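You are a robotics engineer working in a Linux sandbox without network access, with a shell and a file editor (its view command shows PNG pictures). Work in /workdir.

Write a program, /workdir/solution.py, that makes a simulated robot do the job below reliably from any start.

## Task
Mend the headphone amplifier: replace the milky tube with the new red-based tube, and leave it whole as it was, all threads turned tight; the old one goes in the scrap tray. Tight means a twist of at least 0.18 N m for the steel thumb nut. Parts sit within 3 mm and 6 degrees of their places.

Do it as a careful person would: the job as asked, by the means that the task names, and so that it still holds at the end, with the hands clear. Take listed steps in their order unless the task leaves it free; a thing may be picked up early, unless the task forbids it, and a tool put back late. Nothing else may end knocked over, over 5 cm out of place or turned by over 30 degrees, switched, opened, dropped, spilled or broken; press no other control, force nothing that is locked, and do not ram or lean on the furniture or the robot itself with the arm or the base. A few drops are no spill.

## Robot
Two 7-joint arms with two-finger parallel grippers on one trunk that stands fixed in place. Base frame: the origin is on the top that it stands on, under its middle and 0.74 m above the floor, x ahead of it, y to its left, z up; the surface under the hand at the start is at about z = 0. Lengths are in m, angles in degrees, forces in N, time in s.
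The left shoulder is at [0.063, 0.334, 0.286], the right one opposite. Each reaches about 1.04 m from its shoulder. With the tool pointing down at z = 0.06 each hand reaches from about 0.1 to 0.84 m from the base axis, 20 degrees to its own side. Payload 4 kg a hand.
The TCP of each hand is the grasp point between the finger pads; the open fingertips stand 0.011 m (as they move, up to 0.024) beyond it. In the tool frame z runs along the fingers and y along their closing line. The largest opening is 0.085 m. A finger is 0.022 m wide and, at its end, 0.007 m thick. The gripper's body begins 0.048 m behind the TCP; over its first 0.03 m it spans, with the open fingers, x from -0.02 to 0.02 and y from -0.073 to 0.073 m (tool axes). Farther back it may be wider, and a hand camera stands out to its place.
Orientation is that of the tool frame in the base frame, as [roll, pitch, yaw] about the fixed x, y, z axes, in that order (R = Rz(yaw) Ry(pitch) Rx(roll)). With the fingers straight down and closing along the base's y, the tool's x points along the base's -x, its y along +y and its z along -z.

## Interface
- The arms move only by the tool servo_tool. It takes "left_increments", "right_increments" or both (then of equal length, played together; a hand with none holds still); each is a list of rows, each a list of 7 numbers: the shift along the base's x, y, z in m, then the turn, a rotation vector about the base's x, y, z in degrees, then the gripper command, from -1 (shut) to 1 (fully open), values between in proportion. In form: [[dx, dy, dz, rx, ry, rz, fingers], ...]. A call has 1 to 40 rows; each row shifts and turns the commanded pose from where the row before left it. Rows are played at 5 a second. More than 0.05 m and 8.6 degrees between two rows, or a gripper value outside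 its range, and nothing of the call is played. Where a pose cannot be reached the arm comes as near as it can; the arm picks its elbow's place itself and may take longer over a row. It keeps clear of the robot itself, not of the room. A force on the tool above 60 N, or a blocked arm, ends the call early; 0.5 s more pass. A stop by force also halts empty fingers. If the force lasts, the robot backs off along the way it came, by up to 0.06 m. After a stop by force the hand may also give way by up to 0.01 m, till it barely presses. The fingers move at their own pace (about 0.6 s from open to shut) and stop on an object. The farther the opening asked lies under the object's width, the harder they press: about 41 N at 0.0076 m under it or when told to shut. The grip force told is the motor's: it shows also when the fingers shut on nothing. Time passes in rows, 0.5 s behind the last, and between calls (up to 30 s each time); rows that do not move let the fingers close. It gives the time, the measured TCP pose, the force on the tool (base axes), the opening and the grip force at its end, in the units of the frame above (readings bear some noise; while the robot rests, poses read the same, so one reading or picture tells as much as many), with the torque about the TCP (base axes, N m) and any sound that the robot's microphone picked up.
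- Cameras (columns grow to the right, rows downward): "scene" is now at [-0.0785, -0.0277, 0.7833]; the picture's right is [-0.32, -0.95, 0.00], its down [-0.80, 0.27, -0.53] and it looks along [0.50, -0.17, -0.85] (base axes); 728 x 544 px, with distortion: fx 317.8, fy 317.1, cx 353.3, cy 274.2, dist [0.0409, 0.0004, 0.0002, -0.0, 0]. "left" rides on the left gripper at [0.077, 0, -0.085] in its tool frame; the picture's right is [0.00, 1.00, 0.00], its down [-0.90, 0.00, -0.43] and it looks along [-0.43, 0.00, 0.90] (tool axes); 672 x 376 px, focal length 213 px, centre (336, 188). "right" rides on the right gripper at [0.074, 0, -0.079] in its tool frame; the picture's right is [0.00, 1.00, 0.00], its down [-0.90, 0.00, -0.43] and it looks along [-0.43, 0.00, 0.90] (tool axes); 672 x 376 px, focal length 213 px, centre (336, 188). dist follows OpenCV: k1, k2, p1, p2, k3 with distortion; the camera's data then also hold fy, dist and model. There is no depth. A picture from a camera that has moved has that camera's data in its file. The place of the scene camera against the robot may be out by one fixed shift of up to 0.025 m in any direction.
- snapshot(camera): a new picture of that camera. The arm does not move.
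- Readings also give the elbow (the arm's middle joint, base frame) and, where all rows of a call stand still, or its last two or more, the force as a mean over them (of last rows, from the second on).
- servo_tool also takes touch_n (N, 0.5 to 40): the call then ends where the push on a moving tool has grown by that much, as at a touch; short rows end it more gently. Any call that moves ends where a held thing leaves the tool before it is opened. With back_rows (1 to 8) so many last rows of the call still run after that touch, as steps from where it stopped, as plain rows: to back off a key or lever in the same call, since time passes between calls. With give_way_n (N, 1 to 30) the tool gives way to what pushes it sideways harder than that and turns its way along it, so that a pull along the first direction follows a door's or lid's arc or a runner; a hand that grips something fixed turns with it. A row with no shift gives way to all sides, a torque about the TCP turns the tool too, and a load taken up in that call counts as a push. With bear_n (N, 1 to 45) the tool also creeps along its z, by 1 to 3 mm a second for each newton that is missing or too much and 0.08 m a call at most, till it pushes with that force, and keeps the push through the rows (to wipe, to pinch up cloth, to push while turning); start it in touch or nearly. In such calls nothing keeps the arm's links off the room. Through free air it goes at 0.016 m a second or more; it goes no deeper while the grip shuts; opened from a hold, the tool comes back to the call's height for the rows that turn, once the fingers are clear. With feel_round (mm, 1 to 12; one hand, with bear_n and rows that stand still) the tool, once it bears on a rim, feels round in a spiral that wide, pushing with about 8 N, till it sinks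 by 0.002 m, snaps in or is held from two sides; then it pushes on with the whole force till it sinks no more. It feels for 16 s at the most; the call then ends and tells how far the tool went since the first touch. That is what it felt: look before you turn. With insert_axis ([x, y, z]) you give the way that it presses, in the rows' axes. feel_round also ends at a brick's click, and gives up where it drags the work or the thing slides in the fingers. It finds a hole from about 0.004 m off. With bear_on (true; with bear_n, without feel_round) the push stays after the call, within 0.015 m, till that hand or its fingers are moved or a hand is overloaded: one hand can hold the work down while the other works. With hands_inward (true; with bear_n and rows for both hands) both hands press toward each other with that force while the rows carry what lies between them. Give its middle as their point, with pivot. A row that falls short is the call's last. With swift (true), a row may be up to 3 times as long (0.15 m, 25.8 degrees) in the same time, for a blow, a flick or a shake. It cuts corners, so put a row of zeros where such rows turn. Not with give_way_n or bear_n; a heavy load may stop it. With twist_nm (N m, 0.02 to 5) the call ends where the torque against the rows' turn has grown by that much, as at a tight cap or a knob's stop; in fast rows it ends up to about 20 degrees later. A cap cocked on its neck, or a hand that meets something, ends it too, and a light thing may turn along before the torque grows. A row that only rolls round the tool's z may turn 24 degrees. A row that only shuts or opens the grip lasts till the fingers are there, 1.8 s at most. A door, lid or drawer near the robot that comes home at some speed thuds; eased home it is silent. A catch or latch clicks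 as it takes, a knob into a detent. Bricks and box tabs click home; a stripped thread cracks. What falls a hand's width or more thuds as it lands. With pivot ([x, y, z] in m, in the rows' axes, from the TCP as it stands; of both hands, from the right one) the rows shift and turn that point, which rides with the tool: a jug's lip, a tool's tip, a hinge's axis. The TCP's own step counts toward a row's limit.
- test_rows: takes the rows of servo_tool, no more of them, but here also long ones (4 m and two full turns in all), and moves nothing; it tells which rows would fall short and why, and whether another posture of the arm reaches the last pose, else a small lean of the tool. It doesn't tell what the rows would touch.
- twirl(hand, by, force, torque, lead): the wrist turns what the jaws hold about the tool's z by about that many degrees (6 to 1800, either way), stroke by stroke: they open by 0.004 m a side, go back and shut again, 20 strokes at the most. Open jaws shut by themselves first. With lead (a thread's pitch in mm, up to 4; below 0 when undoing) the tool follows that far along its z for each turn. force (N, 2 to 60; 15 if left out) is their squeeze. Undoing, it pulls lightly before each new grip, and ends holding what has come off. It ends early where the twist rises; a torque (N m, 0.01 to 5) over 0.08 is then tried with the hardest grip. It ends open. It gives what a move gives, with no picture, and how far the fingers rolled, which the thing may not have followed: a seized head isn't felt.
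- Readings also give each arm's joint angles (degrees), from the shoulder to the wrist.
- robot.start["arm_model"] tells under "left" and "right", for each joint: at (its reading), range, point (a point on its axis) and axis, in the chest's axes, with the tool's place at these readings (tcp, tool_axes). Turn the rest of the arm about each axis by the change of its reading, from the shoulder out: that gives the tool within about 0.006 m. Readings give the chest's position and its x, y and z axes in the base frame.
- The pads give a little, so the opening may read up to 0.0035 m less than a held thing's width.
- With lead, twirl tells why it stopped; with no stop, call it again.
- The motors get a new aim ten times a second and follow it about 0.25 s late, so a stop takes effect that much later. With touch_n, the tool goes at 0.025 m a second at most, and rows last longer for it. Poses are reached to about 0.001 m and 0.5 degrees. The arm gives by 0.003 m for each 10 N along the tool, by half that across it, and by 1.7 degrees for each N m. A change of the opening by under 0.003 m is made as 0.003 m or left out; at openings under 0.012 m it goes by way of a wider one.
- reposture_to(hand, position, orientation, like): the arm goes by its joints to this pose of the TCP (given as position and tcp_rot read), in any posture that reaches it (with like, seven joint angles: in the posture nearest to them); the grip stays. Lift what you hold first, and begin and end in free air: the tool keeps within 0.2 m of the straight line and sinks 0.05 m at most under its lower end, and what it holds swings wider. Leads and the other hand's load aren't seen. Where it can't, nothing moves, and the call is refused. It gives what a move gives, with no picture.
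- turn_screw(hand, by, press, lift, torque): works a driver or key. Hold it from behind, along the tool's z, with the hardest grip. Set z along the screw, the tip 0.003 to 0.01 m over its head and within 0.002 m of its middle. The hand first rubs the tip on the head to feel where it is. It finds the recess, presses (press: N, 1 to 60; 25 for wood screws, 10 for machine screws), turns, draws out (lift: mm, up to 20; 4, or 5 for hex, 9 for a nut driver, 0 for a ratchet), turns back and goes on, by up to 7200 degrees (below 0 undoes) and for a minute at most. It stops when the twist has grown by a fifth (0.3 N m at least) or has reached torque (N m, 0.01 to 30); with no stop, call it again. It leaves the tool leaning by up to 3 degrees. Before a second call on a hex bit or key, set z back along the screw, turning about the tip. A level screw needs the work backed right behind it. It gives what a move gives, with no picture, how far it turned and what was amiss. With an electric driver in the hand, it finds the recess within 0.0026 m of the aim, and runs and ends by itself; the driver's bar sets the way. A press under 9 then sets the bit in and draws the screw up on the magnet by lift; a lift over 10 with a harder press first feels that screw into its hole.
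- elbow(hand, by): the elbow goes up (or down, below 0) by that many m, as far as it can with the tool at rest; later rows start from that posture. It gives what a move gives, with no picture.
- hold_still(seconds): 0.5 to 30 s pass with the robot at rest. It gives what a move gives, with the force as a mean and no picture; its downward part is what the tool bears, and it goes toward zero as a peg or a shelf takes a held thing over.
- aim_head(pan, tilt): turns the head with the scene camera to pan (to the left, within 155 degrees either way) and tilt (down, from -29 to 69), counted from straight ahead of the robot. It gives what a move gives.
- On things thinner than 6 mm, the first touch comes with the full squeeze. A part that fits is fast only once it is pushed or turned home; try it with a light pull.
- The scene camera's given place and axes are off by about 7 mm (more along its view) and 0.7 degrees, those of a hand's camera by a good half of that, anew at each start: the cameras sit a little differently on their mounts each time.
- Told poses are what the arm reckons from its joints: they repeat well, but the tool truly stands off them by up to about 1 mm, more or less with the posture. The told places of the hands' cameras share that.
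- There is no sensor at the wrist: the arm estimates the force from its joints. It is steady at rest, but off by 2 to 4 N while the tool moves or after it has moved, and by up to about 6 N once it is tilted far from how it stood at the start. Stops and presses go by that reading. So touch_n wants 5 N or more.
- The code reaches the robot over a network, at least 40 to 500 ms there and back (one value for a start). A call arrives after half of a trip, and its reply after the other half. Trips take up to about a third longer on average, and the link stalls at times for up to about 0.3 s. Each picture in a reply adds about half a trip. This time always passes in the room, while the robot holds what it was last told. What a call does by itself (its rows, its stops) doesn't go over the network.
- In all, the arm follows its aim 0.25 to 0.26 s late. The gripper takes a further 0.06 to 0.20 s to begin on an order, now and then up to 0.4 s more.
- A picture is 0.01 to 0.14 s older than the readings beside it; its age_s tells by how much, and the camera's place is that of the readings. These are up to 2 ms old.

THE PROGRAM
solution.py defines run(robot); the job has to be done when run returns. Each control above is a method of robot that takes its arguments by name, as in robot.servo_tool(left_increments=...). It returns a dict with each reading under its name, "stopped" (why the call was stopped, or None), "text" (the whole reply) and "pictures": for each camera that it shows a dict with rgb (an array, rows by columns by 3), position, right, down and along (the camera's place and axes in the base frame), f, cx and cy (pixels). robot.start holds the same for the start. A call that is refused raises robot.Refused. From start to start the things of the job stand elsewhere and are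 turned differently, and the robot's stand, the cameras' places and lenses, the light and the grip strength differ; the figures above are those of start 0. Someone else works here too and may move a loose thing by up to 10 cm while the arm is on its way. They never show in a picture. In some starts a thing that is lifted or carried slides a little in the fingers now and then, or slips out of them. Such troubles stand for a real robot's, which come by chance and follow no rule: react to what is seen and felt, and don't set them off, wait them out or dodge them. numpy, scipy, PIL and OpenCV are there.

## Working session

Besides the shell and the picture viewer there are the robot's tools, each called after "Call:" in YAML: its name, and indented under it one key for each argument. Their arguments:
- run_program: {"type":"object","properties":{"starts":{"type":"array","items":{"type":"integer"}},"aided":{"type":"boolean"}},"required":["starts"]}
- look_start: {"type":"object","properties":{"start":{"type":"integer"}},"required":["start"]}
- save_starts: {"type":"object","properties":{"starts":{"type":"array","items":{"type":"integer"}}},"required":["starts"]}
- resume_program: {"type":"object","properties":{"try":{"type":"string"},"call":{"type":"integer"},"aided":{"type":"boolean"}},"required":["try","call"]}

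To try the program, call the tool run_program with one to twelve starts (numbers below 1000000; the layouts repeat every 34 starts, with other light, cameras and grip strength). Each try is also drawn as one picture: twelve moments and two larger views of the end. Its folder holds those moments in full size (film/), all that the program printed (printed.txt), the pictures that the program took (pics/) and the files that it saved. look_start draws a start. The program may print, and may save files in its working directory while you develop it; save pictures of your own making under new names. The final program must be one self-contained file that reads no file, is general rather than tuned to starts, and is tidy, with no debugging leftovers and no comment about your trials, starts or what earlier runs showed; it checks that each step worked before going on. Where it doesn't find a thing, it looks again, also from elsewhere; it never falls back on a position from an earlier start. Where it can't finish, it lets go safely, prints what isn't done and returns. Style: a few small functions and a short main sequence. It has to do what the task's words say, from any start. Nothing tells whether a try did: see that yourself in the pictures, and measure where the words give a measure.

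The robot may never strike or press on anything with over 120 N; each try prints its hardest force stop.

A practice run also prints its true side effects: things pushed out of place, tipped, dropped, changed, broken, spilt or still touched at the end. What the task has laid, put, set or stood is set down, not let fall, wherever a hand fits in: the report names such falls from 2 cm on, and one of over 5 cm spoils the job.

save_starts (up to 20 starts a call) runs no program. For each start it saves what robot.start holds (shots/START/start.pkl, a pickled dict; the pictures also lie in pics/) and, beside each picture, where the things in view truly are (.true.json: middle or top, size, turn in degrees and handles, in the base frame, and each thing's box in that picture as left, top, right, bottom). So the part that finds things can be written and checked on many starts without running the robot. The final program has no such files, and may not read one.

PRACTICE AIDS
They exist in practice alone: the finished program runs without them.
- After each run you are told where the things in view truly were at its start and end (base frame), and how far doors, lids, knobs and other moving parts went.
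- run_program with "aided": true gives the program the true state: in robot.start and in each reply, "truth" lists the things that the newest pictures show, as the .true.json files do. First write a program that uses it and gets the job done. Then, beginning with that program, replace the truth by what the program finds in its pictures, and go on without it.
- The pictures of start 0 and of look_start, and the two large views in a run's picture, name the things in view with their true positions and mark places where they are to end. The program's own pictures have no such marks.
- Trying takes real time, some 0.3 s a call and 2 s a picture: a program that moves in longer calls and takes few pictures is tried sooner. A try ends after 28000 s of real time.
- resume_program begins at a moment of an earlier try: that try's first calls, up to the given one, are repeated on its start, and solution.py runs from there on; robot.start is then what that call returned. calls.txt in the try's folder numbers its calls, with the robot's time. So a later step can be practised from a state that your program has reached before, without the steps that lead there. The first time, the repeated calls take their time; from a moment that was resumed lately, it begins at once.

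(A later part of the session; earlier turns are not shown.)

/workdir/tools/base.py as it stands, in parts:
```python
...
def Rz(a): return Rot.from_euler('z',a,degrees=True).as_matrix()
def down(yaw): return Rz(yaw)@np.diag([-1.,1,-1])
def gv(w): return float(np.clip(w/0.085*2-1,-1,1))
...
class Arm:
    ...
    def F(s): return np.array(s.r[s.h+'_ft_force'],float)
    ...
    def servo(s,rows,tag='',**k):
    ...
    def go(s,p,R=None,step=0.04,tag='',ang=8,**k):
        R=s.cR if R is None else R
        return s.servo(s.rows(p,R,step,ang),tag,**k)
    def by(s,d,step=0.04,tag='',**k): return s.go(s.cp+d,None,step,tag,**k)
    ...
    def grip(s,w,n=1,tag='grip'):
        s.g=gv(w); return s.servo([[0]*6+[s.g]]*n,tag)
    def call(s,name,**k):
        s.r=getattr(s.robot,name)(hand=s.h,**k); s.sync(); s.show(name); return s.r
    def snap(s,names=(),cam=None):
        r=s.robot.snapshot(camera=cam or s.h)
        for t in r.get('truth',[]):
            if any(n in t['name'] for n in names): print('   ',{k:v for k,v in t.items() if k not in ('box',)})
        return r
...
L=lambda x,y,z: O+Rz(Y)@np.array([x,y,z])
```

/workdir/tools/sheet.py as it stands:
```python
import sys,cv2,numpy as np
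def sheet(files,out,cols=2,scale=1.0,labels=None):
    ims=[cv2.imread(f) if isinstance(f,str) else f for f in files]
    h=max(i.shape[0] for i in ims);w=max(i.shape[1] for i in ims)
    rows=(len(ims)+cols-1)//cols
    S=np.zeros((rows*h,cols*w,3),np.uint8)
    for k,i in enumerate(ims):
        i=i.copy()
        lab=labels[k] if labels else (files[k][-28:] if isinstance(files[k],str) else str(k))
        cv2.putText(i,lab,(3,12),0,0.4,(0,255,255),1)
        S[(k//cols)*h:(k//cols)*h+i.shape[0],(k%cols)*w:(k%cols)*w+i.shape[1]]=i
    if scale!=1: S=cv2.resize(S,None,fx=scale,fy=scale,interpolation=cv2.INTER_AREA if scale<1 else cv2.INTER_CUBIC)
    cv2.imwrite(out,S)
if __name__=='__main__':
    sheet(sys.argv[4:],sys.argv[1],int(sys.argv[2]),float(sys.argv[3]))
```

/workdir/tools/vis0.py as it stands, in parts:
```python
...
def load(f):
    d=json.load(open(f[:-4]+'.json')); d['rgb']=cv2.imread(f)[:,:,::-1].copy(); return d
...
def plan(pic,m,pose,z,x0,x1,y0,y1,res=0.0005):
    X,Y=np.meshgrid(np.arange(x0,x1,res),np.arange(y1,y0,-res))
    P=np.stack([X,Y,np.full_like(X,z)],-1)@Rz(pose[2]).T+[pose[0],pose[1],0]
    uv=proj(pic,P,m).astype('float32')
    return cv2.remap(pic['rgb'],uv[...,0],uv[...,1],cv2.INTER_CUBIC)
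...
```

View /workdir/start0/pics/000_scene.png

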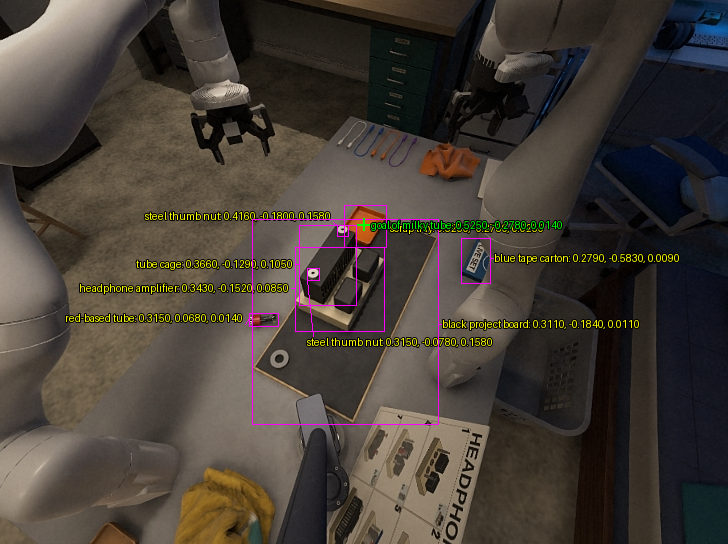

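```bash
cd /workdir && python3 tools/sheet.py view/a.png 2 1 runs/004_start0/pics/006_left.png runs/004_start0/pics/011_left.png runs/004_start0/pics/022_left.png runs/008_start0/pics/183_left.png runs/009_start0/pics/278_left.png runs/009_start0/pics/280_left.png; tail -30 runs/009_start0/calls.txt | cut -c1-200; ls runs/009_start0/pics; python3 tools/summ.py | grep cage | cut -c1-150
```

```text
211 362.4 s servo_tool
212 363.5 s servo_tool
213 363.7 s snapshot
214 365.1 s servo_tool
215 365.3 s snapshot
216 366.7 s servo_tool
217 367.8 s servo_tool
218 369.1 s servo_tool
219 370.4 s servo_tool
220 371.7 s servo_tool
221 373.0 s servo_tool
222 374.3 s servo_tool
223 375.6 s servo_tool
224 375.8 s snapshot
225 377.6 s servo_tool
226 377.8 s snapshot
227 380.4 s servo_tool
228 382.6 s servo_tool
229 384.2 s servo_tool
230 384.4 s snapshot
231 385.8 s servo_tool
232 387.5 s servo_tool
233 387.7 s snapshot
234 389.9 s servo_tool
235 393.2 s servo_tool
236 394.3 s servo_tool
237 394.5 s snapshot
238 395.7 s servo_tool
239 395.9 s snapshot
240 397.3 s servo_tool
215_left.json
215_left.png
218_left.json
218_left.png
220_left.json
220_left.png
226_left.json
226_left.png
229_left.json
229_left.png
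231_left.json
231_left.png
233_left.json
233_left.png
238_left.json
238_left.png
244_left.json
244_left.png
247_left.json
247_left.png
249_left.json
249_left.png
253_left.json
253_left.png
255_left.json
255_left.png
264_left.json
264_left.png
266_left.json
266_left.png
271_left.json
271_left.png
274_left.json
274_left.png
278_left.json
278_left.png
280_left.json
280_left.png
0 cage [0.366, -0.129, 0.105] 135.0 | tube [0.315, 0.068, 0.014] -23.0 loc [0.175, -0.103] | scrap [-0.218, -0.007] 0| headp [-0.0, 0.033] 0| black [-
1 cage [0.183, -0.1, 0.105] -90.0 | tube [0.197, -0.302, 0.024] 46.0 loc [0.202, 0.014] | scrap [-0.218, -0.008] 0| headp [0.0, 0.032] 0| black [0.0, 
2 cage [0.233, 0.25, 0.105] -90.0 | tube [0.139, -0.001, 0.014] -43.0 loc [0.251, -0.094] | scrap [-0.218, -0.008] 0| headp [0.0, 0.032] 0| black [0.0
3 cage [0.183, -0.1, 0.105] -90.0 | tube [0.087, -0.117, 0.014] 140.0 loc [0.017, -0.096] | scrap [-0.218, -0.008] 0| headp [0.0, 0.032] 0
4 cage [0.366, -0.129, 0.105] 135.0 | tube [0.326, 0.056, 0.014] 32.0 loc [0.159, -0.103] | scrap [-0.218, -0.007] 0| headp [-0.0, 0.033] 0| black [-0
5 cage [0.183, -0.1, 0.105] -90.0 | scrap [-0.218, -0.008] 0| headp [0.0, 0.032] 0| black [0.0, 0.077] 0
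6 cage [0.183, -0.1, 0.105] -90.0 | tube [0.153, -0.272, 0.024] -12.0 loc [0.172, -0.03] | scrap [-0.218, -0.008] 0| headp [0.0, 0.032] 0
7 cage [0.366, -0.129, 0.105] 135.0 | tube [0.325, 0.055, 0.014] -40.0 loc [0.159, -0.101] | scrap [-0.218, -0.007] 0| headp [-0.0, 0.033] 0| black [-
8 cage [0.366, -0.129, 0.105] 135.0 | tube [0.3, 0.051, 0.018] -2.0 loc [0.174, -0.081] | scrap [-0.218, -0.007] 0| headp [-0.0, 0.033] 0| black [-0.0
9 cage [0.183, -0.1, 0.105] -90.0 | tube [0.122, -0.243, 0.021] 140.0 loc [0.143, -0.061] | scrap [-0.218, -0.008] 0| headp [0.0, 0.032] 0| black [0.0
10 cage [0.233, 0.25, 0.105] -90.0 | tube [0.074, -0.073, 0.014] -141.0 loc [0.323, -0.159] | scrap [-0.218, -0.008] 0| headp [0.0, 0.032] 0| black [0
11 cage [0.183, -0.1, 0.105] -90.0 | tube [0.216, -0.37, 0.024] -70.0 loc [0.27, 0.033] | scrap [-0.218, -0.008] 0| headp [0.0, 0.032] 0
12 cage [0.183, -0.1, 0.105] -90.0 | tube [0.191, -0.301, 0.024] -2.0 loc [0.201, 0.008] | scrap [-0.218, -0.008] 0| headp [0.0, 0.032] 0
13 cage [0.366, -0.129, 0.105] 135.0 | tube [0.28, 0.097, 0.014] -97.0 loc [0.221, -0.099] | scrap [-0.218, -0.007] 0| headp [-0.0, 0.033] 0| black [-
14 cage [0.183, -0.1, 0.105] -90.0 | tube [0.072, -0.226, 0.014] -111.0 loc [0.126, -0.111] | scrap [-0.218, -0.008] 0| headp [0.0, 0.032] 0| black [0
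15 cage [0.233, 0.25, 0.105] -90.0 | tube [0.205, 0.041, 0.024] 134.0 loc [0.209, -0.028] | scrap [-0.218, -0.008] 0| headp [0.0, 0.032] 0| black [0.0
16 cage [0.183, -0.1, 0.105] -90.0 | tube [0.169, -0.298, 0.024] 6.0 loc [0.198, -0.014] | scrap [-0.218, -0.008] 0| headp [0.0, 0.032] 0| black [0.0,
17 cage [0.183, -0.1, 0.105] -90.0 | tube [0.042, -0.167, 0.014] -23.0 loc [0.067, -0.141] | scrap [-0.218, -0.008] 0| headp [0.0, 0.032] 0| black [0.
18 cage [0.183, -0.1, 0.105] -90.0 | tube [0.129, -0.488, 0.014] -117.0 loc [0.388, -0.054] | scrap [-0.218, -0.008] 0| headp [0.0, 0.032] 0| black [0
19 cage [0.366, -0.129, 0.105] 135.0 | tube [0.303, 0.068, 0.014] 12.0 loc [0.184, -0.095] | scrap [-0.218, -0.007] 0| headp [-0.0, 0.033] 0| black [-
20 cage [0.366, -0.129, 0.105] 135.0 | tube [0.24, 0.038, 0.024] 144.0 loc [0.207, -0.029] | scrap [-0.218, -0.007] 0| headp [-0.0, 0.033] 0| black [-
21 cage [0.233, 0.25, 0.105] -90.0 | tube [0.14, 0.017, 0.014] 91.0 loc [0.233, -0.093] | headp [0.0, 0.032] 0| black [0.0, 0.077] 0
22 cage [0.183, -0.1, 0.105] -90.0 | tube [0.081, -0.186, 0.014] 83.0 loc [0.086, -0.102] | scrap [-0.218, -0.008] 0
23 cage [0.183, -0.1, 0.105] -90.0 | tube [0.234, -0.263, 0.024] 13.0 loc [0.163, 0.051] | scrap [-0.218, -0.008] 0| headp [0.0, 0.032] 0| black [0.0,
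24 cage [0.183, -0.1, 0.105] -90.0 | tube [0.141, -0.248, 0.024] -157.0 loc [0.148, -0.042] | scrap [-0.218, -0.008] 0| headp [0.0, 0.032] 0| black [0
25 cage [0.366, -0.129, 0.105] 135.0 | tube [0.309, 0.055, 0.014] -173.0 loc [0.17, -0.09] | scrap [-0.218, -0.007] 0| headp [-0.0, 0.033] 0| black [-
26 cage [0.183, -0.1, 0.105] -90.0 | tube [0.173, -0.459, 0.014] 95.0 loc [0.359, -0.01] | scrap [-0.218, -0.008] 0| headp [0.0, 0.032] 0| black [0.0,
27 cage [0.183, -0.1, 0.105] -90.0 | tube [0.092, -0.202, 0.014] -178.0 loc [0.102, -0.091] | scrap [-0.218, -0.008] 0| headp [0.0, 0.032] 0| black [0
28 cage [0.366, -0.129, 0.105] 135.0 | tube [0.267, 0.1, 0.014] 51.0 loc [0.232, -0.092] | scrap [-0.218, -0.007] 0| headp [-0.0, 0.033] 0| black [-0.
29 cage [0.183, -0.1, 0.105] -90.0 | tube [0.08, -0.219, 0.014] -118.0 loc [0.119, -0.103] | scrap [-0.218, -0.008] 0| headp [0.0, 0.032] 0| black [0.
30 cage [0.183, -0.1, 0.105] -90.0 | tube [0.084, -0.238, 0.014] 25.0 loc [0.138, -0.099] | scrap [-0.218, -0.008] 0| headp [0.0, 0.032] 0| black [0.0
31 cage [0.183, -0.1, 0.105] -90.0 | tube [0.191, -0.249, 0.024] 62.0 loc [0.149, 0.008] | scrap [-0.218, -0.008] 0
32 cage [0.183, -0.1, 0.105] -90.0 | tube [0.207, -0.248, 0.024] 170.0 loc [0.148, 0.024] | scrap [-0.218, -0.008] 0| headp [0.0, 0.032] 0| black [0.0
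33 cage [0.183, -0.1, 0.105] -90.0 | tube [0.22, -0.366, 0.024] 174.0 loc [0.266, 0.037] | scrap [-0.218, -0.008] 0| headp [0.0, 0.032] 0| black [0.0,
```

View /workdir/view/a.png

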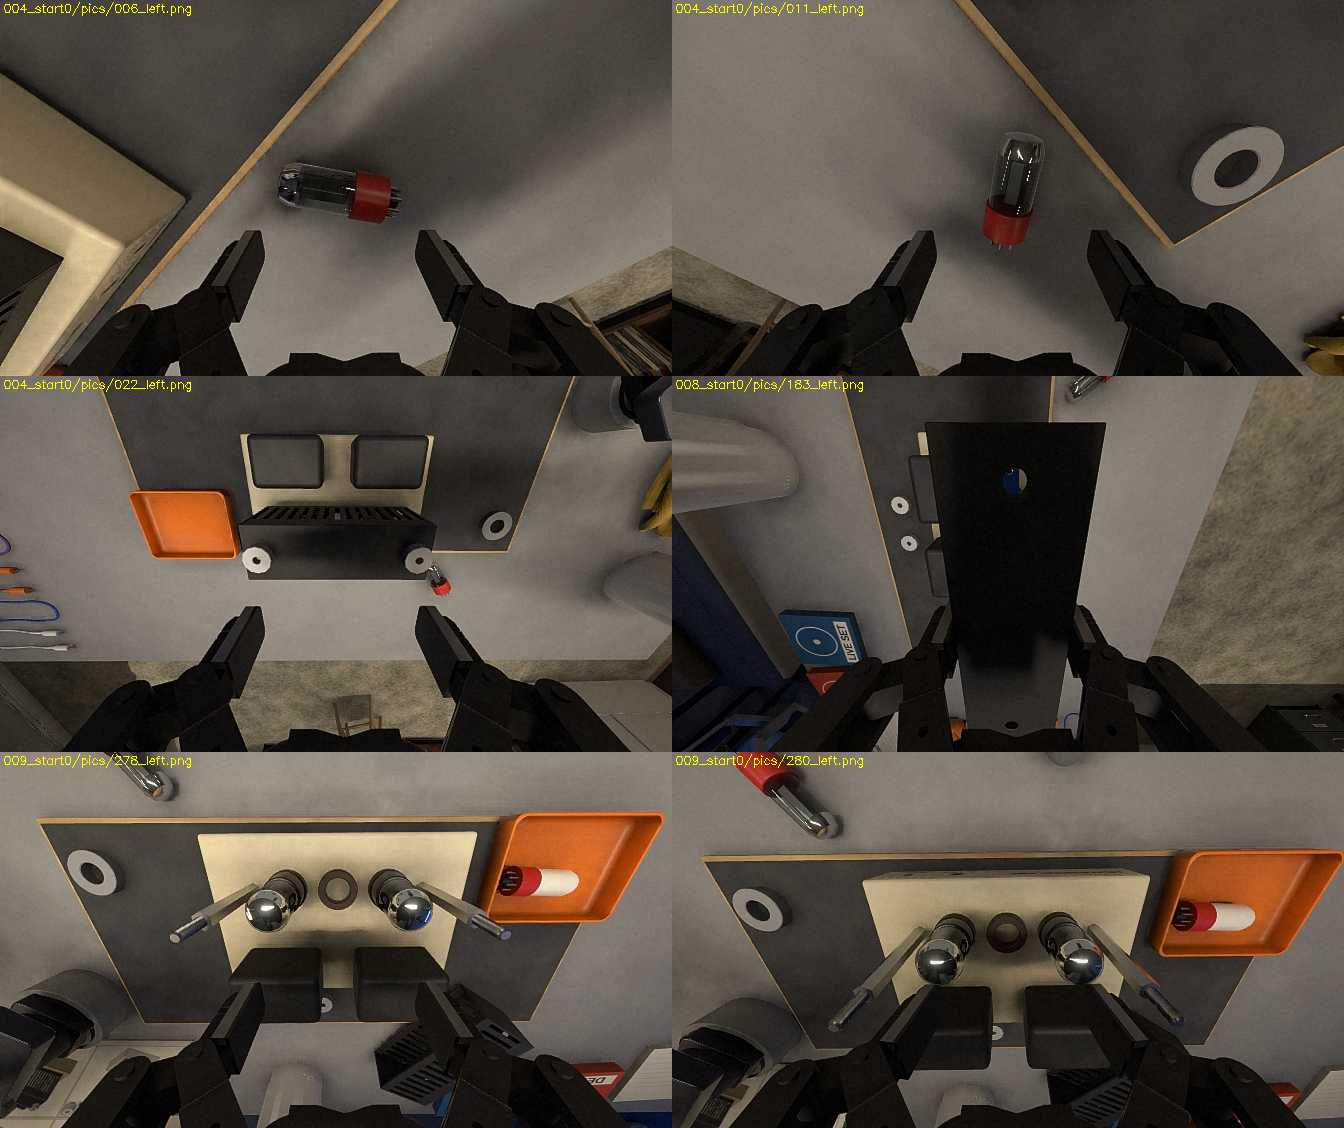

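```bash
cd /workdir && cat > /tmp/t1.py <<'E'
import sys; sys.path.insert(0,'tools')
from vis0 import *
x=np.load('/tmp/x0.npy');print(x)
p=load('runs/004_start0/pics/011_left.png')
def back(pic,uv,z,m):
    d=np.array([(uv[0]-pic['cx'])/pic['f'],(uv[1]-pic['cy'])/pic['f'],1])
    R=np.array([pic['right'],pic['down'],pic['along']])
    d=R.T@(Rot.from_rotvec(m[3:6]).as_matrix()@d); o=np.array(pic['position'])+R.T@m[:3]
    return o+d*(z-o[2])/d[2]
a=back(p,(335,225),0.0145,x[3:9]);b=back(p,(353,135),0.013,x[3:9]);print(a,b,np.degrees(np.arctan2(*(b-a)[1::-1])),np.linalg.norm(b-a))
ims=[plan(load(f'runs/004_start0/pics/{n}_left.png'),x[3:9],(0.315,0.068,0),0.014,-0.06,0.06,-0.06,0.06,0.0003)[:,:,::-1] for n in ('006','011','016')]
cv2.imwrite('view/a.png',np.hstack(ims))
E
python3 /tmp/t1.py; tail -5 runs/009_start0/printed.txt | cut -c1-250; wc -l runs/009_start0/calls.txt; head -3 runs/009_start0/calls.txt
```

```text
[  0.3648  -0.1289 134.9851  -0.0023  -0.0019   0.0002  -0.0013   0.0034   0.0018  -0.002    0.0049   0.0004  -0.0003  -0.0005]
[0.3176 0.0909 0.0145] [0.3082 0.0342 0.013 ] -99.46107846436173 0.05753108096788619
 t 389.9 p [0.4857, -0.2399, 0.195] [179.9, -1.7, -44.8] e [ -2.2   1.6 -62.8] F [0.3, 1.5, 1.2] T [-0.21, 0.09, -0.14] w 0.0504 0.2 q7 -7.8 ['left hand out of reach, approached as far as the arm can: row 1 (row 1: joint 4 at its end (1 is at the sho
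 t 393.2 p [0.366, -0.1293, 0.2002] [179.5, 0.1, 45.0] e [ 0.5 -0.3  0.2] F [-0.2, 1.2, 1.0] T [-0.21, -0.06, -0.05] w 0.0852 0.1 q7 -75.1 
 t 394.3 p [0.3374, -0.1572, 0.1596] [179.8, -0.1, 44.8] e [ 0.2  0.1 -0.4] F [-0.2, 1.7, 0.7] T [-0.28, -0.06, -0.1] w 0.0852 0.2 q7 -77.6 
 t 395.7 p [0.3612, -0.1374, 0.1407] [180.0, 0.5, 44.4] e [-4.3 -8.4 20.7] F [-10.4, -5.9, 34.3] T [0.65, 0.18, -0.01] w 0.0876 6.7 q7 -72.8 
 t 397.3 p [0.3658, -0.1293, 0.1996] [179.9, -0.1, 44.8] e [ 0.3 -0.3 -0.4] F [-0.5, 0.1, -0.1] T [-0.19, -0.13, -0.09] w 0.0852 0.1 q7 -74.7 
240 runs/009_start0/calls.txt
1 2.0 s servo_tool
2 3.1 s servo_tool
3 3.3 s snapshot
```

View /workdir/view/a.png

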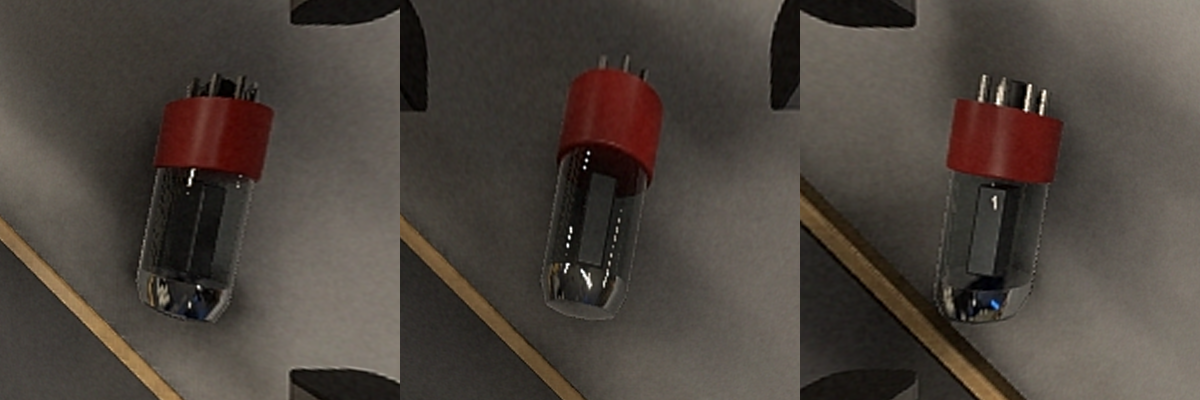

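```bash
cd /workdir && cat tools/base.py > solution.py && cat >> solution.py <<'E'
def frame(z,x):
    z=np.array(z,float);z/=np.linalg.norm(z);x=np.array(x,float);x-=z*(x@z);x/=np.linalg.norm(x)
    return np.stack([x,np.cross(z,x),z],1)
def run(robot):
    a=Arm(robot,'left'); Z=np.array([0,0,1.])
    a.by([0,0,0.09])
    u=Rz(-98)[:,0]; c=np.array([0.315,0.068,0])
    R=frame(-Z,-u)
    a.g=gv(0.045)
    a.go(c+[0,0,0.25],R)
    a.go(c+0.004*u+[0,0,0.08]); a.snap(['red-based'])
    a.go(c+0.004*u+[0,0,0.028],step=0.02,touch_n=8)
    a.grip(0.018); a.snap(['red-based'])
    a.by([0,0,0.08]); a.snap(['red-based'])
    u2=Rz(-150)[:,0]; c2=np.array([0.37,0.13,0])
    u2=Rz(150)[:,0]
    a.go(c2+[0,0,0.11],frame(-Z,-u2))
    a.go(c2+[0,0,0.035]); a.by([0,0,-0.015],step=0.004,touch_n=6)
    a.snap(['red-based'])
    a.grip(0.045); a.by([0,0,0.08]); r=a.snap(['red-based'])
    c2=np.array([t for t in r['truth'] if 'red-based' in t['name']][0]['centre'])*[1,1,0]
    h=-u2; R=frame(h-Z,h+Z)
    p=c2+0.0105*u2+0.014*Z-0.014*R[:,2]
    a.go(p-0.06*R[:,2],R); a.snap(['red-based'])
    a.go(p,step=0.02,touch_n=8); a.snap()
    a.grip(0.018); a.snap(['red-based'])
    a.by([0,0,0.08]); a.snap(['red-based'])
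    q7=a.r['left_joint angles'][6]; s=-np.sign(q7)
    a.servo([[0,0,0,*(R[:,2]*s*22.5),a.g]]*8,'roll'); a.snap(['red-based'])
    a.go(L(0.22,0.05,0.12)); a.snap(['red-based'])
    a.go(L(0.22,0.05,0.08));a.by([0,0,-0.03],step=0.004,touch_n=6); a.snap(['red-based'])
    a.grip(0.045);a.snap(['red-based']); a.by(-0.06*a.cR[:,2]); a.snap(['red-based'])
    a.by([0,0,0.1]); r=a.snap(['red-based'])
    c3=np.array([t for t in r['truth'] if 'red-based' in t['name']][0]['centre'])*[1,1,0]
    a.go(c3+[0,0,0.2],down(135)); a.snap(['red-based'])
    a.go(c3+[0,0,0.13]); a.snap(['red-based'])
    a.go(c3+[0,0,0.072],step=0.02,touch_n=8); a.snap()
    a.grip(0.018); a.snap(['red-based'])
    a.go(c3+[0,0,0.25]); a.snap(['red-based'])
    a.go(L(0,0,0.25)); a.go(L(0,0,0.14)); a.snap(['red-based'])
    for k in range(14):
        a.by([0,0,-0.002]); 
        if a.F[2]>35: break
    a.snap(['red-based'])
E
```

```text
(no output)
```

Call:
resume_program:
  try: "runs/009_start0"
  call: 236
  aided: true

```text
start 0: the program crashed; ended at 428 s after 25 calls; force stops 0; side effects: ta tube is still touched; ta worn was dropped, not set down; picture: runs/012_start0/film.png
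truly, at the start (base frame, m): tube shield middle [0.366, -0.129, 0.097], turned 135.0 degrees; tube cage middle [0.366, -0.129, 0.105], turned 135.0 degrees; output tube middle [0.395, -0.159, 0.096], turned 135.0 degrees; output tube middle [0.336, -0.1, 0.096], turned 135.0 degrees; red-based tube middle [0.315, 0.068, 0.014], turned -23.0 degrees; steel thumb nut middle [0.416, -0.18, 0.158], turned 135.0 degrees; steel thumb nut middle [0.315, -0.078, 0.158], turned 135.0 degrees; scrap top [0.525, -0.278, 0.014], turned 135.0 degrees; headphone amplifier middle [0.343, -0.152, 0.085], turned 135.0 degrees; blue tape carton middle [0.279, -0.583, 0.009], turned 132.0 degrees; scrap tray middle [0.525, -0.278, 0.023], turned 135.0 degrees; red tape carton middle [0.389, -0.7, 0.009], turned 139.0 degrees; black project board middle [0.311, -0.184, 0.011], turned 135.0 degrees
truly, at the end (base frame, m): tube shield middle [0.501, -0.065, 0.038], turned 135.0 degrees; retainer bar middle [0.5, -0.065, 0.08], turned 135.0 degrees; tube cage middle [0.305, -0.4, 0.036], turned -170.0 degrees; output tube middle [0.395, -0.159, 0.096], turned 135.0 degrees; output tube middle [0.336, -0.1, 0.096], turned 135.0 degrees; red-based tube middle [0.373, 0.128, 0.092], turned -134.0 degrees; steel thumb nut middle [0.281, -0.27, 0.018], turned -135.0 degrees; steel thumb nut middle [0.238, -0.229, 0.018], turned 45.0 degrees; milky tube middle [0.499, -0.285, 0.028], turned -113.0 degrees; scrap top [0.525, -0.278, 0.014], turned 135.0 degrees; headphone amplifier middle [0.343, -0.152, 0.085], turned 135.0 degrees; black project board middle [0.311, -0.184, 0.011], turned 135.0 degrees; blue tape carton middle [0.279, -0.583, 0.009], turned 132.0 degrees; scrap tray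 middle [0.525, -0.278, 0.023], turned 135.0 degrees; red tape carton middle [0.389, -0.7, 0.009], turned 139.0 degrees
lt': 90, 'foot_top_z': [-0.002, 0.031]}
grip t 417.3 p [0.3695, 0.1304, 0.0306] [179.9, -0.1, -30.0] e [0. 0. 0.] F [-0.1, 0.5, -1.1] T [-0.19, 0.0, -0.06] w 0.0452 0.1 q7 26.4 
 t 418.4 p [0.3694, 0.1298, 0.1103] [179.8, -0.3, -30.0] e [-0.1 -0.6 -0.3] F [0.4, 1.1, -0.4] T [-0.26, 0.04, -0.14] w 0.0452 0.0 q7 18.2 
    {'name': 'red-based tube', 'centre': [0.373, 0.129, 0.014], 'size': [0.029, 0.029, 0.071], 'yaw': -133.0, 'tilt': 92, 'foot_top_z': [-0.004, 0.032]}
 t 420.6 p [0.3445, 0.1455, 0.0885] [180.0, -22.1, -30.1] e [ 25.9 -14.9  22.2] F [-0.1, 3.1, 0.2] T [-0.39, -0.18, -0.07] w 0.0452 0.0 q7 39.7 ['left hand out of reach, approached as far as the arm can: row 4 (row 4: joint 4 at its end (1 is at the shoulder); short by 0.012 m and 7.0 degrees)']
    {'name': 'red-based tube', 'centre': [0.373, 0.129, 0.014], 'size': [0.029, 0.029, 0.071], 'yaw': -133.0, 'tilt': 92, 'foot_top_z': [-0.004, 0.032]}
 t 424.2 p [0.3557, 0.1383, 0.0244] [180.0, -21.9, -30.1] e [ 0.4 -0.9  0.5] F [-0.9, 3.3, 1.1] T [-0.52, -0.4, -0.12] w 0.0452 0.3 q7 54.4 
grip t 426.0 p [0.3552, 0.1384, 0.0264] [180.0, -22.1, -30.2] e [-0.1 -0.8  2.5] F [-0.5, 1.7, 5.5] T [-0.28, -0.27, -0.01] w 0.0256 32.3 q7 54.2 
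    {'name': 'red-based tube', 'centre': [0.373, 0.129, 0.014], 'size': [0.029, 0.029, 0.071], 'yaw': -135.0, 'tilt': 92, 'foot_top_z': [-0.004, 0.032]}
 t 427.7 p [0.3558, 0.138, 0.105] [180.0, -22.0, -30.2] e [ 0.5 -1.2  1.1] F [-0.9, 3.1, -1.0] T [-0.45, -0.38, -0.09] w 0.0256 32.4 q7 80.8 
    {'name': 'red-based tube', 'centre': [0.374, 0.128, 0.092], 'size': [0.029, 0.029, 0.071], 'yaw': -134.0, 'tilt': 92, 'foot_top_z': [0.075, 0.11]}
Traceback (most recent call last):
  File "solution.py", line 92, in run
    a.servo([[0,0,0,*(R[:,2]*s*22.5),a.g]]*8,'roll'); a.snap(['red-based'])
    ~~~~~~~^^^^^^^^^^^^^^^^^^^^^^^^^^^^^^^^^^^^^^^^^
  File "solution.py", line 31, in servo
    s.r=s.robot.servo_tool(**{s.h+'_increments':rows[i:i+40]},**k)
        ~~~~~~~~~~~~~~~~~~^^^^^^^^^^^^^^^^^^^^^^^^^^^^^^^^^^^^^^^^
Refused: row 1 steps farther than a row can; nothing moved
```

```bash
cd /workdir && cat > /tmp/t2.py <<'E'
import pickle,numpy as np
from scipy.spatial.transform import Rotation as Rot
np.set_printoptions(precision=4,suppress=True,linewidth=200)
d=pickle.load(open('shots/0/start.pkl','rb'))
print([k for k in d]); print({k:(v if k!='rgb' else 0) for k,v in d['pictures']['scene'].items()})
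for h in ('left','right'):
    m=d['arm_model'][h]; print(m.keys())
    J=m['joints']
    P=[np.array(j['point']) for j in J]+[np.array(m['tcp'])];A=[np.array(j['axis']) for j in J];T=np.array(m['tool_axes']).T
    for i,j in enumerate(J):
        R=Rot.from_rotvec(-A[i]*np.radians(j['at'])).as_matrix()
        for k in range(i+1,8):
            P[k]=P[i]+R@(P[k]-P[i])
            if k<7:A[k]=R@A[k]
        T=R@T
    for j,p,a in zip(J,P,A): print(j['at'],j['range'],p,a)
    print(P[7],T)
for s in range(0,34,3):
    d=pickle.load(open(f'shots/{s}/start.pkl','rb'))
    print(s,d['left_position'],d['left_tcp_rot'],d['left_joint angles'],d['right_position'],d['right_joint angles'],d['head pan, tilt'],d['chest position'])
E
python3 /tmp/t2.py; grep -v "^ *{" runs/012_start0/printed.txt | cut -c1-170 | head -20
```

```text
['stopped', 'text', 'time_s', 'left_position', 'left_tcp_rot', 'left_ft_force', 'left_ft_torque', 'left_grip_width', 'left_finger_force', 'left_joint angles', 'left_elbow', 'right_position', 'right_tcp_rot', 'right_ft_force', 'right_ft_torque', 'right_grip_width', 'right_finger_force', 'right_joint angles', 'right_elbow', 'chest position', 'chest axes', 'head pan, tilt', 'pictures', 'arm_model']
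{'position': array([-0.0785, -0.0277,  0.7833]), 'right': array([-0.3221, -0.9467,  0.    ]), 'down': array([-0.8047,  0.2737, -0.5268]), 'along': array([ 0.4987, -0.1697, -0.85  ]), 'f': 317.8, 'cx': 353.3, 'cy': 274.2, 'fy': 317.1, 'dist': array([ 0.0409,  0.0004,  0.0002, -0.    ,  0.    ]), 'model': 'radial', 'age_s': 0.095, 'rgb': 0}
dict_keys(['at', 'range', 'point', 'axis', 'slides', 'tcp', 'tool_axes'])
 t 399.2 p [0.339, -0.1574, 0.2445] [-179.9, 0.2, 44.8] e [-0.4  0.6 -0.1] F [-0.6, 0.3, 0.3] T [-0.05, -0.17, -0.12] w 0.0852 0.0 q7 -81.3 
 t 401.3 p [0.3144, 0.0684, 0.2492] [179.9, 0.3, 82.1] e [-0.6  0.4 -0.8] F [-0.3, 0.8, -0.3] T [-0.13, -0.26, -0.02] w 0.0452 0.0 q7 -98.8 
 t 403.0 p [0.3139, 0.0649, 0.08] [180.0, 0.0, 82.0] e [-0.5  0.9 -0. ] F [-0.5, 1.2, 0.3] T [-0.32, -0.15, -0.04] w 0.0452 0.0 q7 -80.4 
 t 406.1 p [0.3143, 0.0642, 0.0277] [179.9, 0.1, 82.1] e [-0.1  0.2 -0.3] F [-0.6, 1.0, 0.3] T [-0.2, -0.1, -0.04] w 0.0452 0.0 q7 -72.3 
grip t 407.7 p [0.3143, 0.0641, 0.0279] [179.9, 0.1, 82.1] e [-0.1  0.1 -0.1] F [-0.6, 1.0, 0.4] T [-0.18, -0.1, -0.03] w 0.0256 32.7 q7 -72.3 
 t 409.1 p [0.3135, 0.0643, 0.108] [179.8, 0.1, 82.0] e [-0.9  0.3  0. ] F [-0.6, 2.0, -0.4] T [-0.47, -0.13, -0.19] w 0.0256 31.7 q7 -84.0 
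 t 413.1 p [0.3701, 0.1303, 0.1092] [179.8, -0.1, -30.2] e [ 0.1  0.3 -0.8] F [-1.2, 1.6, 0.0] T [-0.36, -0.25, -0.03] w 0.0256 31.4 q7 18.3 
 t 414.4 p [0.3692, 0.1306, 0.034] [179.8, -0.1, -30.0] e [-0.8  0.6 -1. ] F [-1.1, 1.2, -0.7] T [-0.25, -0.11, 0.0] w 0.0256 32.2 q7 26.2 
 t 415.7 p [0.3695, 0.1304, 0.0306] [179.9, -0.1, -30.0] e [-0.5  0.4 10.6] F [-0.3, 0.7, -0.2] T [-0.22, -0.01, -0.07] w 0.0256 31.8 q7 26.4 ["stopped in row 3 (left han
grip t 417.3 p [0.3695, 0.1304, 0.0306] [179.9, -0.1, -30.0] e [0. 0. 0.] F [-0.1, 0.5, -1.1] T [-0.19, 0.0, -0.06] w 0.0452 0.1 q7 26.4 
 t 418.4 p [0.3694, 0.1298, 0.1103] [179.8, -0.3, -30.0] e [-0.1 -0.6 -0.3] F [0.4, 1.1, -0.4] T [-0.26, 0.04, -0.14] w 0.0452 0.0 q7 18.2 
 t 420.6 p [0.3445, 0.1455, 0.0885] [180.0, -22.1, -30.1] e [ 25.9 -14.9  22.2] F [-0.1, 3.1, 0.2] T [-0.39, -0.18, -0.07] w 0.0452 0.0 q7 39.7 ['left hand out of reach, 
 t 424.2 p [0.3557, 0.1383, 0.0244] [180.0, -21.9, -30.1] e [ 0.4 -0.9  0.5] F [-0.9, 3.3, 1.1] T [-0.52, -0.4, -0.12] w 0.0452 0.3 q7 54.4 
grip t 426.0 p [0.3552, 0.1384, 0.0264] [180.0, -22.1, -30.2] e [-0.1 -0.8  2.5] F [-0.5, 1.7, 5.5] T [-0.28, -0.27, -0.01] w 0.0256 32.3 q7 54.2 
 t 427.7 p [0.3558, 0.138, 0.105] [180.0, -22.0, -30.2] e [ 0.5 -1.2  1.1] F [-0.9, 3.1, -1.0] T [-0.45, -0.38, -0.09] w 0.0256 32.4 q7 80.8 
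Traceback (most recent call last):
  File "/tmp/t2.py", line 8, in <module>
    J=m['joints']
      ~^^^^^^^^^^
KeyError: 'joints'
```

```bash
cd /workdir && sed -i "s/J=m\['joints'\]/J=[dict(at=m['at'][i],range=m['range'][i],point=m['point'][i],axis=m['axis'][i]) for i in range(7)]/" /tmp/t2.py && python3 /tmp/t2.py | tail -40; grep "stopped in" runs/012_start0/printed.txt
```

```text
['stopped', 'text', 'time_s', 'left_position', 'left_tcp_rot', 'left_ft_force', 'left_ft_torque', 'left_grip_width', 'left_finger_force', 'left_joint angles', 'left_elbow', 'right_position', 'right_tcp_rot', 'right_ft_force', 'right_ft_torque', 'right_grip_width', 'right_finger_force', 'right_joint angles', 'right_elbow', 'chest position', 'chest axes', 'head pan, tilt', 'pictures', 'arm_model']
{'position': array([-0.0785, -0.0277,  0.7833]), 'right': array([-0.3221, -0.9467,  0.    ]), 'down': array([-0.8047,  0.2737, -0.5268]), 'along': array([ 0.4987, -0.1697, -0.85  ]), 'f': 317.8, 'cx': 353.3, 'cy': 274.2, 'fy': 317.1, 'dist': array([ 0.0409,  0.0004,  0.0002, -0.    ,  0.    ]), 'model': 'radial', 'age_s': 0.095, 'rgb': 0}
dict_keys(['at', 'range', 'point', 'axis', 'slides', 'tcp', 'tool_axes'])
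34.31 [-175.0, 175.0] [ 0.06    0.33   -0.1283] [ 0.  0. -1.]
40.93 [-126.0, 126.0] [0.06   0.3353 0.    ] [-0.0001  1.      0.    ]
-0.62 [-175.0, 175.0] [0.06   0.3417 0.2104] [ 0.0001 -0.      1.    ]
41.96 [2.0, 145.0] [0.06   0.3354 0.4208] [-0.0001  1.     -0.    ]
0.37 [-175.0, 175.0] [0.06   0.329  0.6293] [ 0.0001 -0.      1.    ]
97.07 [-117.0, 117.0] [0.0601 0.3288 0.7352] [-0.0002  1.     -0.    ]
145.31 [-175.0, 175.0] [0.0601 0.3286 0.9027] [ 0. -0.  1.]
[0.0601 0.3286 1.0447] [[-1.      0.0001  0.    ]
 [-0.0001 -1.     -0.    ]
 [ 0.     -0.      1.    ]]
dict_keys(['at', 'range', 'point', 'axis', 'slides', 'tcp', 'tool_axes'])
26.61 [-175.0, 175.0] [ 0.06   -0.33   -0.1283] [0. 0. 1.]
13.52 [-126.0, 126.0] [ 0.06   -0.3354  0.    ] [-0.0001  1.0001  0.    ]
62.48 [-175.0, 175.0] [ 0.0599 -0.3418  0.2104] [ 0.  0. -1.]
87.21 [2.0, 145.0] [ 0.0599 -0.3353  0.4208] [-0.      1.0001  0.    ]
-11.99 [-175.0, 175.0] [ 0.0599 -0.329   0.6292] [ 0.0002  0.     -1.0001]
86.46 [-117.0, 117.0] [ 0.0598 -0.3288  0.7352] [0.0001 1.     0.    ]
-144.06 [-175.0, 175.0] [ 0.0599 -0.3287  0.9027] [ 0.0001  0.0001 -1.    ]
[ 0.0599 -0.3287  1.0447] [[-1.     -0.0001 -0.0001]
 [ 0.0001 -1.     -0.0001]
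 [-0.0001 -0.0001  1.    ]]
0 [0.5432, -0.0041, 0.3331] [-179.9, 0.0, -180.0] [34.3, 40.9, -0.6, 42.0, 0.4, 97.1, 145.3] [0.415, -0.4705, 0.3638] [26.6, 13.5, 62.5, 87.2, -12.0, 86.5, -144.1] [-18.8, 58.2] [-0.0001, 0.0, 0.2859]
3 [0.5417, 0.0429, 0.3318] [180.0, 0.0, 180.0] [21.4, 37.6, -22.0, 50.8, 13.3, 93.5, 141.7] [0.3808, -0.3875, 0.343] [104.2, -38.7, 68.9, 99.1, 35.8, 95.6, 143.5] [5.1, 66.1] [0.0, 0.0001, 0.2859]
6 [0.4568, 0.0487, 0.3844] [180.0, 0.0, 180.0] [25.8, 25.4, -16.8, 60.7, 7.1, 94.9, 139.5] [0.4267, -0.4227, 0.4017] [35.0, 13.0, 64.5, 81.0, -11.7, 93.3, -151.7] [6.0, 68.8] [-0.0001, -0.0001, 0.2857]
9 [0.46, -0.0118, 0.399] [-180.0, 0.0, -180.0] [36.1, 31.7, -9.7, 47.0, 5.2, 101.6, 136.6] [0.3393, -0.3098, 0.395] [94.5, -22.8, 61.5, 96.2, 20.0, 94.9, 146.7] [2.3, 68.8] [0.0, -0.0001, 0.2858]
12 [0.4548, 0.0681, 0.3873] [180.0, 0.0, 180.0] [25.6, 23.1, -13.2, 63.2, 5.2, 94.2, 142.6] [0.4331, -0.4533, 0.3951] [26.0, 14.8, 60.3, 79.8, -12.8, 92.6, -147.1] [-23.7, 68.8] [0.0001, 0.0, 0.2857]
15 [0.3755, 0.4407, 0.4191] [180.0, 0.0, 179.9] [-1.9, 2.4, 18.8, 83.6, -0.8, 94.1, -159.3] [0.3708, 0.0603, 0.3745] [53.5, 26.0, 4.1, 60.3, -1.8, 93.8, 130.1] [28.2, 68.8] [0.0001, 0.0001, 0.2857]
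18 [0.4594, 0.0206, 0.3602] [-180.0, 0.0, -180.0] [18.4, 31.5, -38.4, 60.4, 19.0, 93.8, 128.9] [0.3364, -0.3134, 0.4028] [94.1, -23.4, 60.1, 95.2, 20.4, 96.6, 146.4] [-24.8, 68.8] [0.0, -0.0001, 0.2857]
21 [0.4636, 0.5209, 0.3609] [-180.0, 0.0, -180.0] [4.5, 21.4, 46.1, 75.5, -15.2, 89.3, -140.2] [0.457, 0.049, 0.3732] [44.4, 34.5, 2.1, 46.2, -1.2, 99.3, 137.2] [37.1, 68.8] [0.0002, -0.0001, 0.2857]
24 [0.4574, 0.0461, 0.4039] [180.0, 0.1, 180.0] [26.9, 25.8, -16.1, 56.3, 7.0, 98.6, 139.6] [0.3446, -0.3045, 0.3588] [108.1, -32.9, 62.4, 101.9, 28.9, 94.2, 132.3] [-9.3, 68.8] [-0.0, 0.0001, 0.2856]
27 [0.4571, 0.0487, 0.3848] [-180.0, 0.0, 180.0] [29.6, 24.8, -9.9, 60.8, 4.1, 94.7, 141.7] [0.3569, -0.2907, 0.3826] [110.7, -29.4, 65.9, 96.1, 26.7, 96.1, 135.0] [13.9, 68.8] [-0.0, -0.0001, 0.2858]
30 [0.4588, 0.0298, 0.3734] [-180.0, 0.0, 180.0] [32.0, 26.5, -8.8, 60.1, 3.9, 93.6, 140.3] [0.3978, -0.4227, 0.3717] [51.0, 11.6, 81.6, 91.0, -11.3, 87.4, -149.1] [-21.9, 66.6] [-0.0001, 0.0, 0.2859]
33 [0.5362, 0.0889, 0.321] [-179.9, 0.1, -180.0] [12.5, 34.3, -29.1, 60.4, 15.9, 88.7, 142.5] [0.4011, -0.3669, 0.3228] [-128.6, -40.3, -72.1, 96.9, -38.3, 96.0, -123.1] [-14.3, 68.8] [-0.0002, 0.0001, 0.2856]
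 t 415.7 p [0.3695, 0.1304, 0.0306] [179.9, -0.1, -30.0] e [-0.5  0.4 10.6] F [-0.3, 0.7, -0.2] T [-0.22, -0.01, -0.07] w 0.0256 31.8 q7 26.4 ["stopped in row 3 (left hand): the force on the tool changed by as much as was asked; the commanded pose now lies on the row's line, as far along as the tool got"]
```

```bash
cd /workdir && cat >> tools/base.py <<'E'
def frame(z,x):
    z=np.array(z,float);z/=np.linalg.norm(z);x=np.array(x,float);x-=z*(x@z);x/=np.linalg.norm(x)
    return np.stack([x,np.cross(z,x),z],1)
def ik(h,p,R):
    s=1 if h=='left' else -1
    d=np.array(p)-0.3095*R[:,2]-[0.06,0.33*s,0.286]; n=np.linalg.norm(d); a,b=0.4208,0.3144
    if not .243<n<.734: return None
    az=np.arctan2(d[1],d[0]); q2=np.arccos(d[2]/n)-np.arccos((a*a+n*n-b*b)/(2*a*n)); q4=np.arccos((n*n-a*a-b*b)/(2*a*b))
    w=Rot.from_matrix(Rot.from_euler('ZY',[az,q2+q4]).as_matrix().T@R@np.diag([-1,-1,1])).as_euler('ZYZ')
    return np.degrees([-s*az,q2,0,q4,s*w[0],w[1],s*w[2]])
Z=np.array([0,0,1.])
E
cat tools/base.py > solution.py && cat >> solution.py <<'E'
def run(robot):
    a=Arm(robot,'left')
    a.by([0,0,0.09])
    u=Rz(-98)[:,0]; c=np.array([0.315,0.068,0])
    R=frame(-Z,-u)
    a.g=gv(0.045)
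    a.go(c+[0,0,0.25],R)
    a.go(c+0.004*u+[0,0,0.08])
    a.go(c+0.004*u+[0,0,0.028],step=0.02,touch_n=8)
    a.grip(0.018)
    a.by([0,0,0.08])
    u2=Rz(70)[:,0]; c2=np.array([0.37,0.13,0])
    a.go(c2+[0,0,0.11],frame(-Z,-u2))
    a.go(c2+[0,0,0.035]); a.by([0,0,-0.015],step=0.004,touch_n=6)
    a.grip(0.045); a.by([0,0,0.08]); r=a.snap(['red-based'])
    c2=np.array([t for t in r['truth'] if 'red-based' in t['name']][0]['centre'])*[1,1,0]
    h=-u2; R=frame(h-Z,h+Z)
    p=c2+0.0105*u2+0.014*Z-0.014*R[:,2]
    print(ik('left',p,R))
    a.go(p-0.06*R[:,2],R); a.snap(['red-based']); print(a.r['left_joint angles'])
    a.go(p,step=0.02,touch_n=8); a.snap()
    a.grip(0.018); a.snap(['red-based'])
    a.by([0,0,0.08]); a.snap(['red-based'])
    q7=a.r['left_joint angles'][6]; s=-np.sign(q7)
    a.servo([[0,0,0,*(a.cR[:,2]*s*22.5),a.g]]*8,'roll'); a.snap(['red-based']); print(a.r['left_joint angles'])
    a.go(L(0.22,0.05,0.12)); a.snap(['red-based'])
    a.go(L(0.22,0.05,0.08));a.by([0,0,-0.03],step=0.004,touch_n=6); a.snap(['red-based'])
    a.grip(0.045);a.snap(['red-based']); a.by(-0.06*a.cR[:,2]); a.snap(['red-based'])
    a.by([0,0,0.1]); r=a.snap(['red-based'])
    c3=np.array([t for t in r['truth'] if 'red-based' in t['name']][0]['centre'])*[1,1,0]
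    q=ik('left',c3+[0,0,0.25],down(135));print(q)
    a.call('reposture_to',position=list(c3+[0,0,0.25]),orientation=[180,0,-45],like=list(q)); a.snap(['red-based'])
    a.go(c3+[0,0,0.13],down(135)); a.snap(['red-based'])
    a.go(c3+[0,0,0.072],step=0.02,touch_n=8); a.snap()
    a.grip(0.018); a.snap(['red-based'])
    a.go(c3+[0,0,0.25]); a.snap(['red-based'])
    a.go(L(0,0,0.25)); a.go(L(0,0,0.14)); a.snap(['red-based'])
    for k in range(14):
        a.by([0,0,-0.002]); 
        if a.F[2]>35: break
    a.snap(['red-based'])
E
```

```text
(no output)
```

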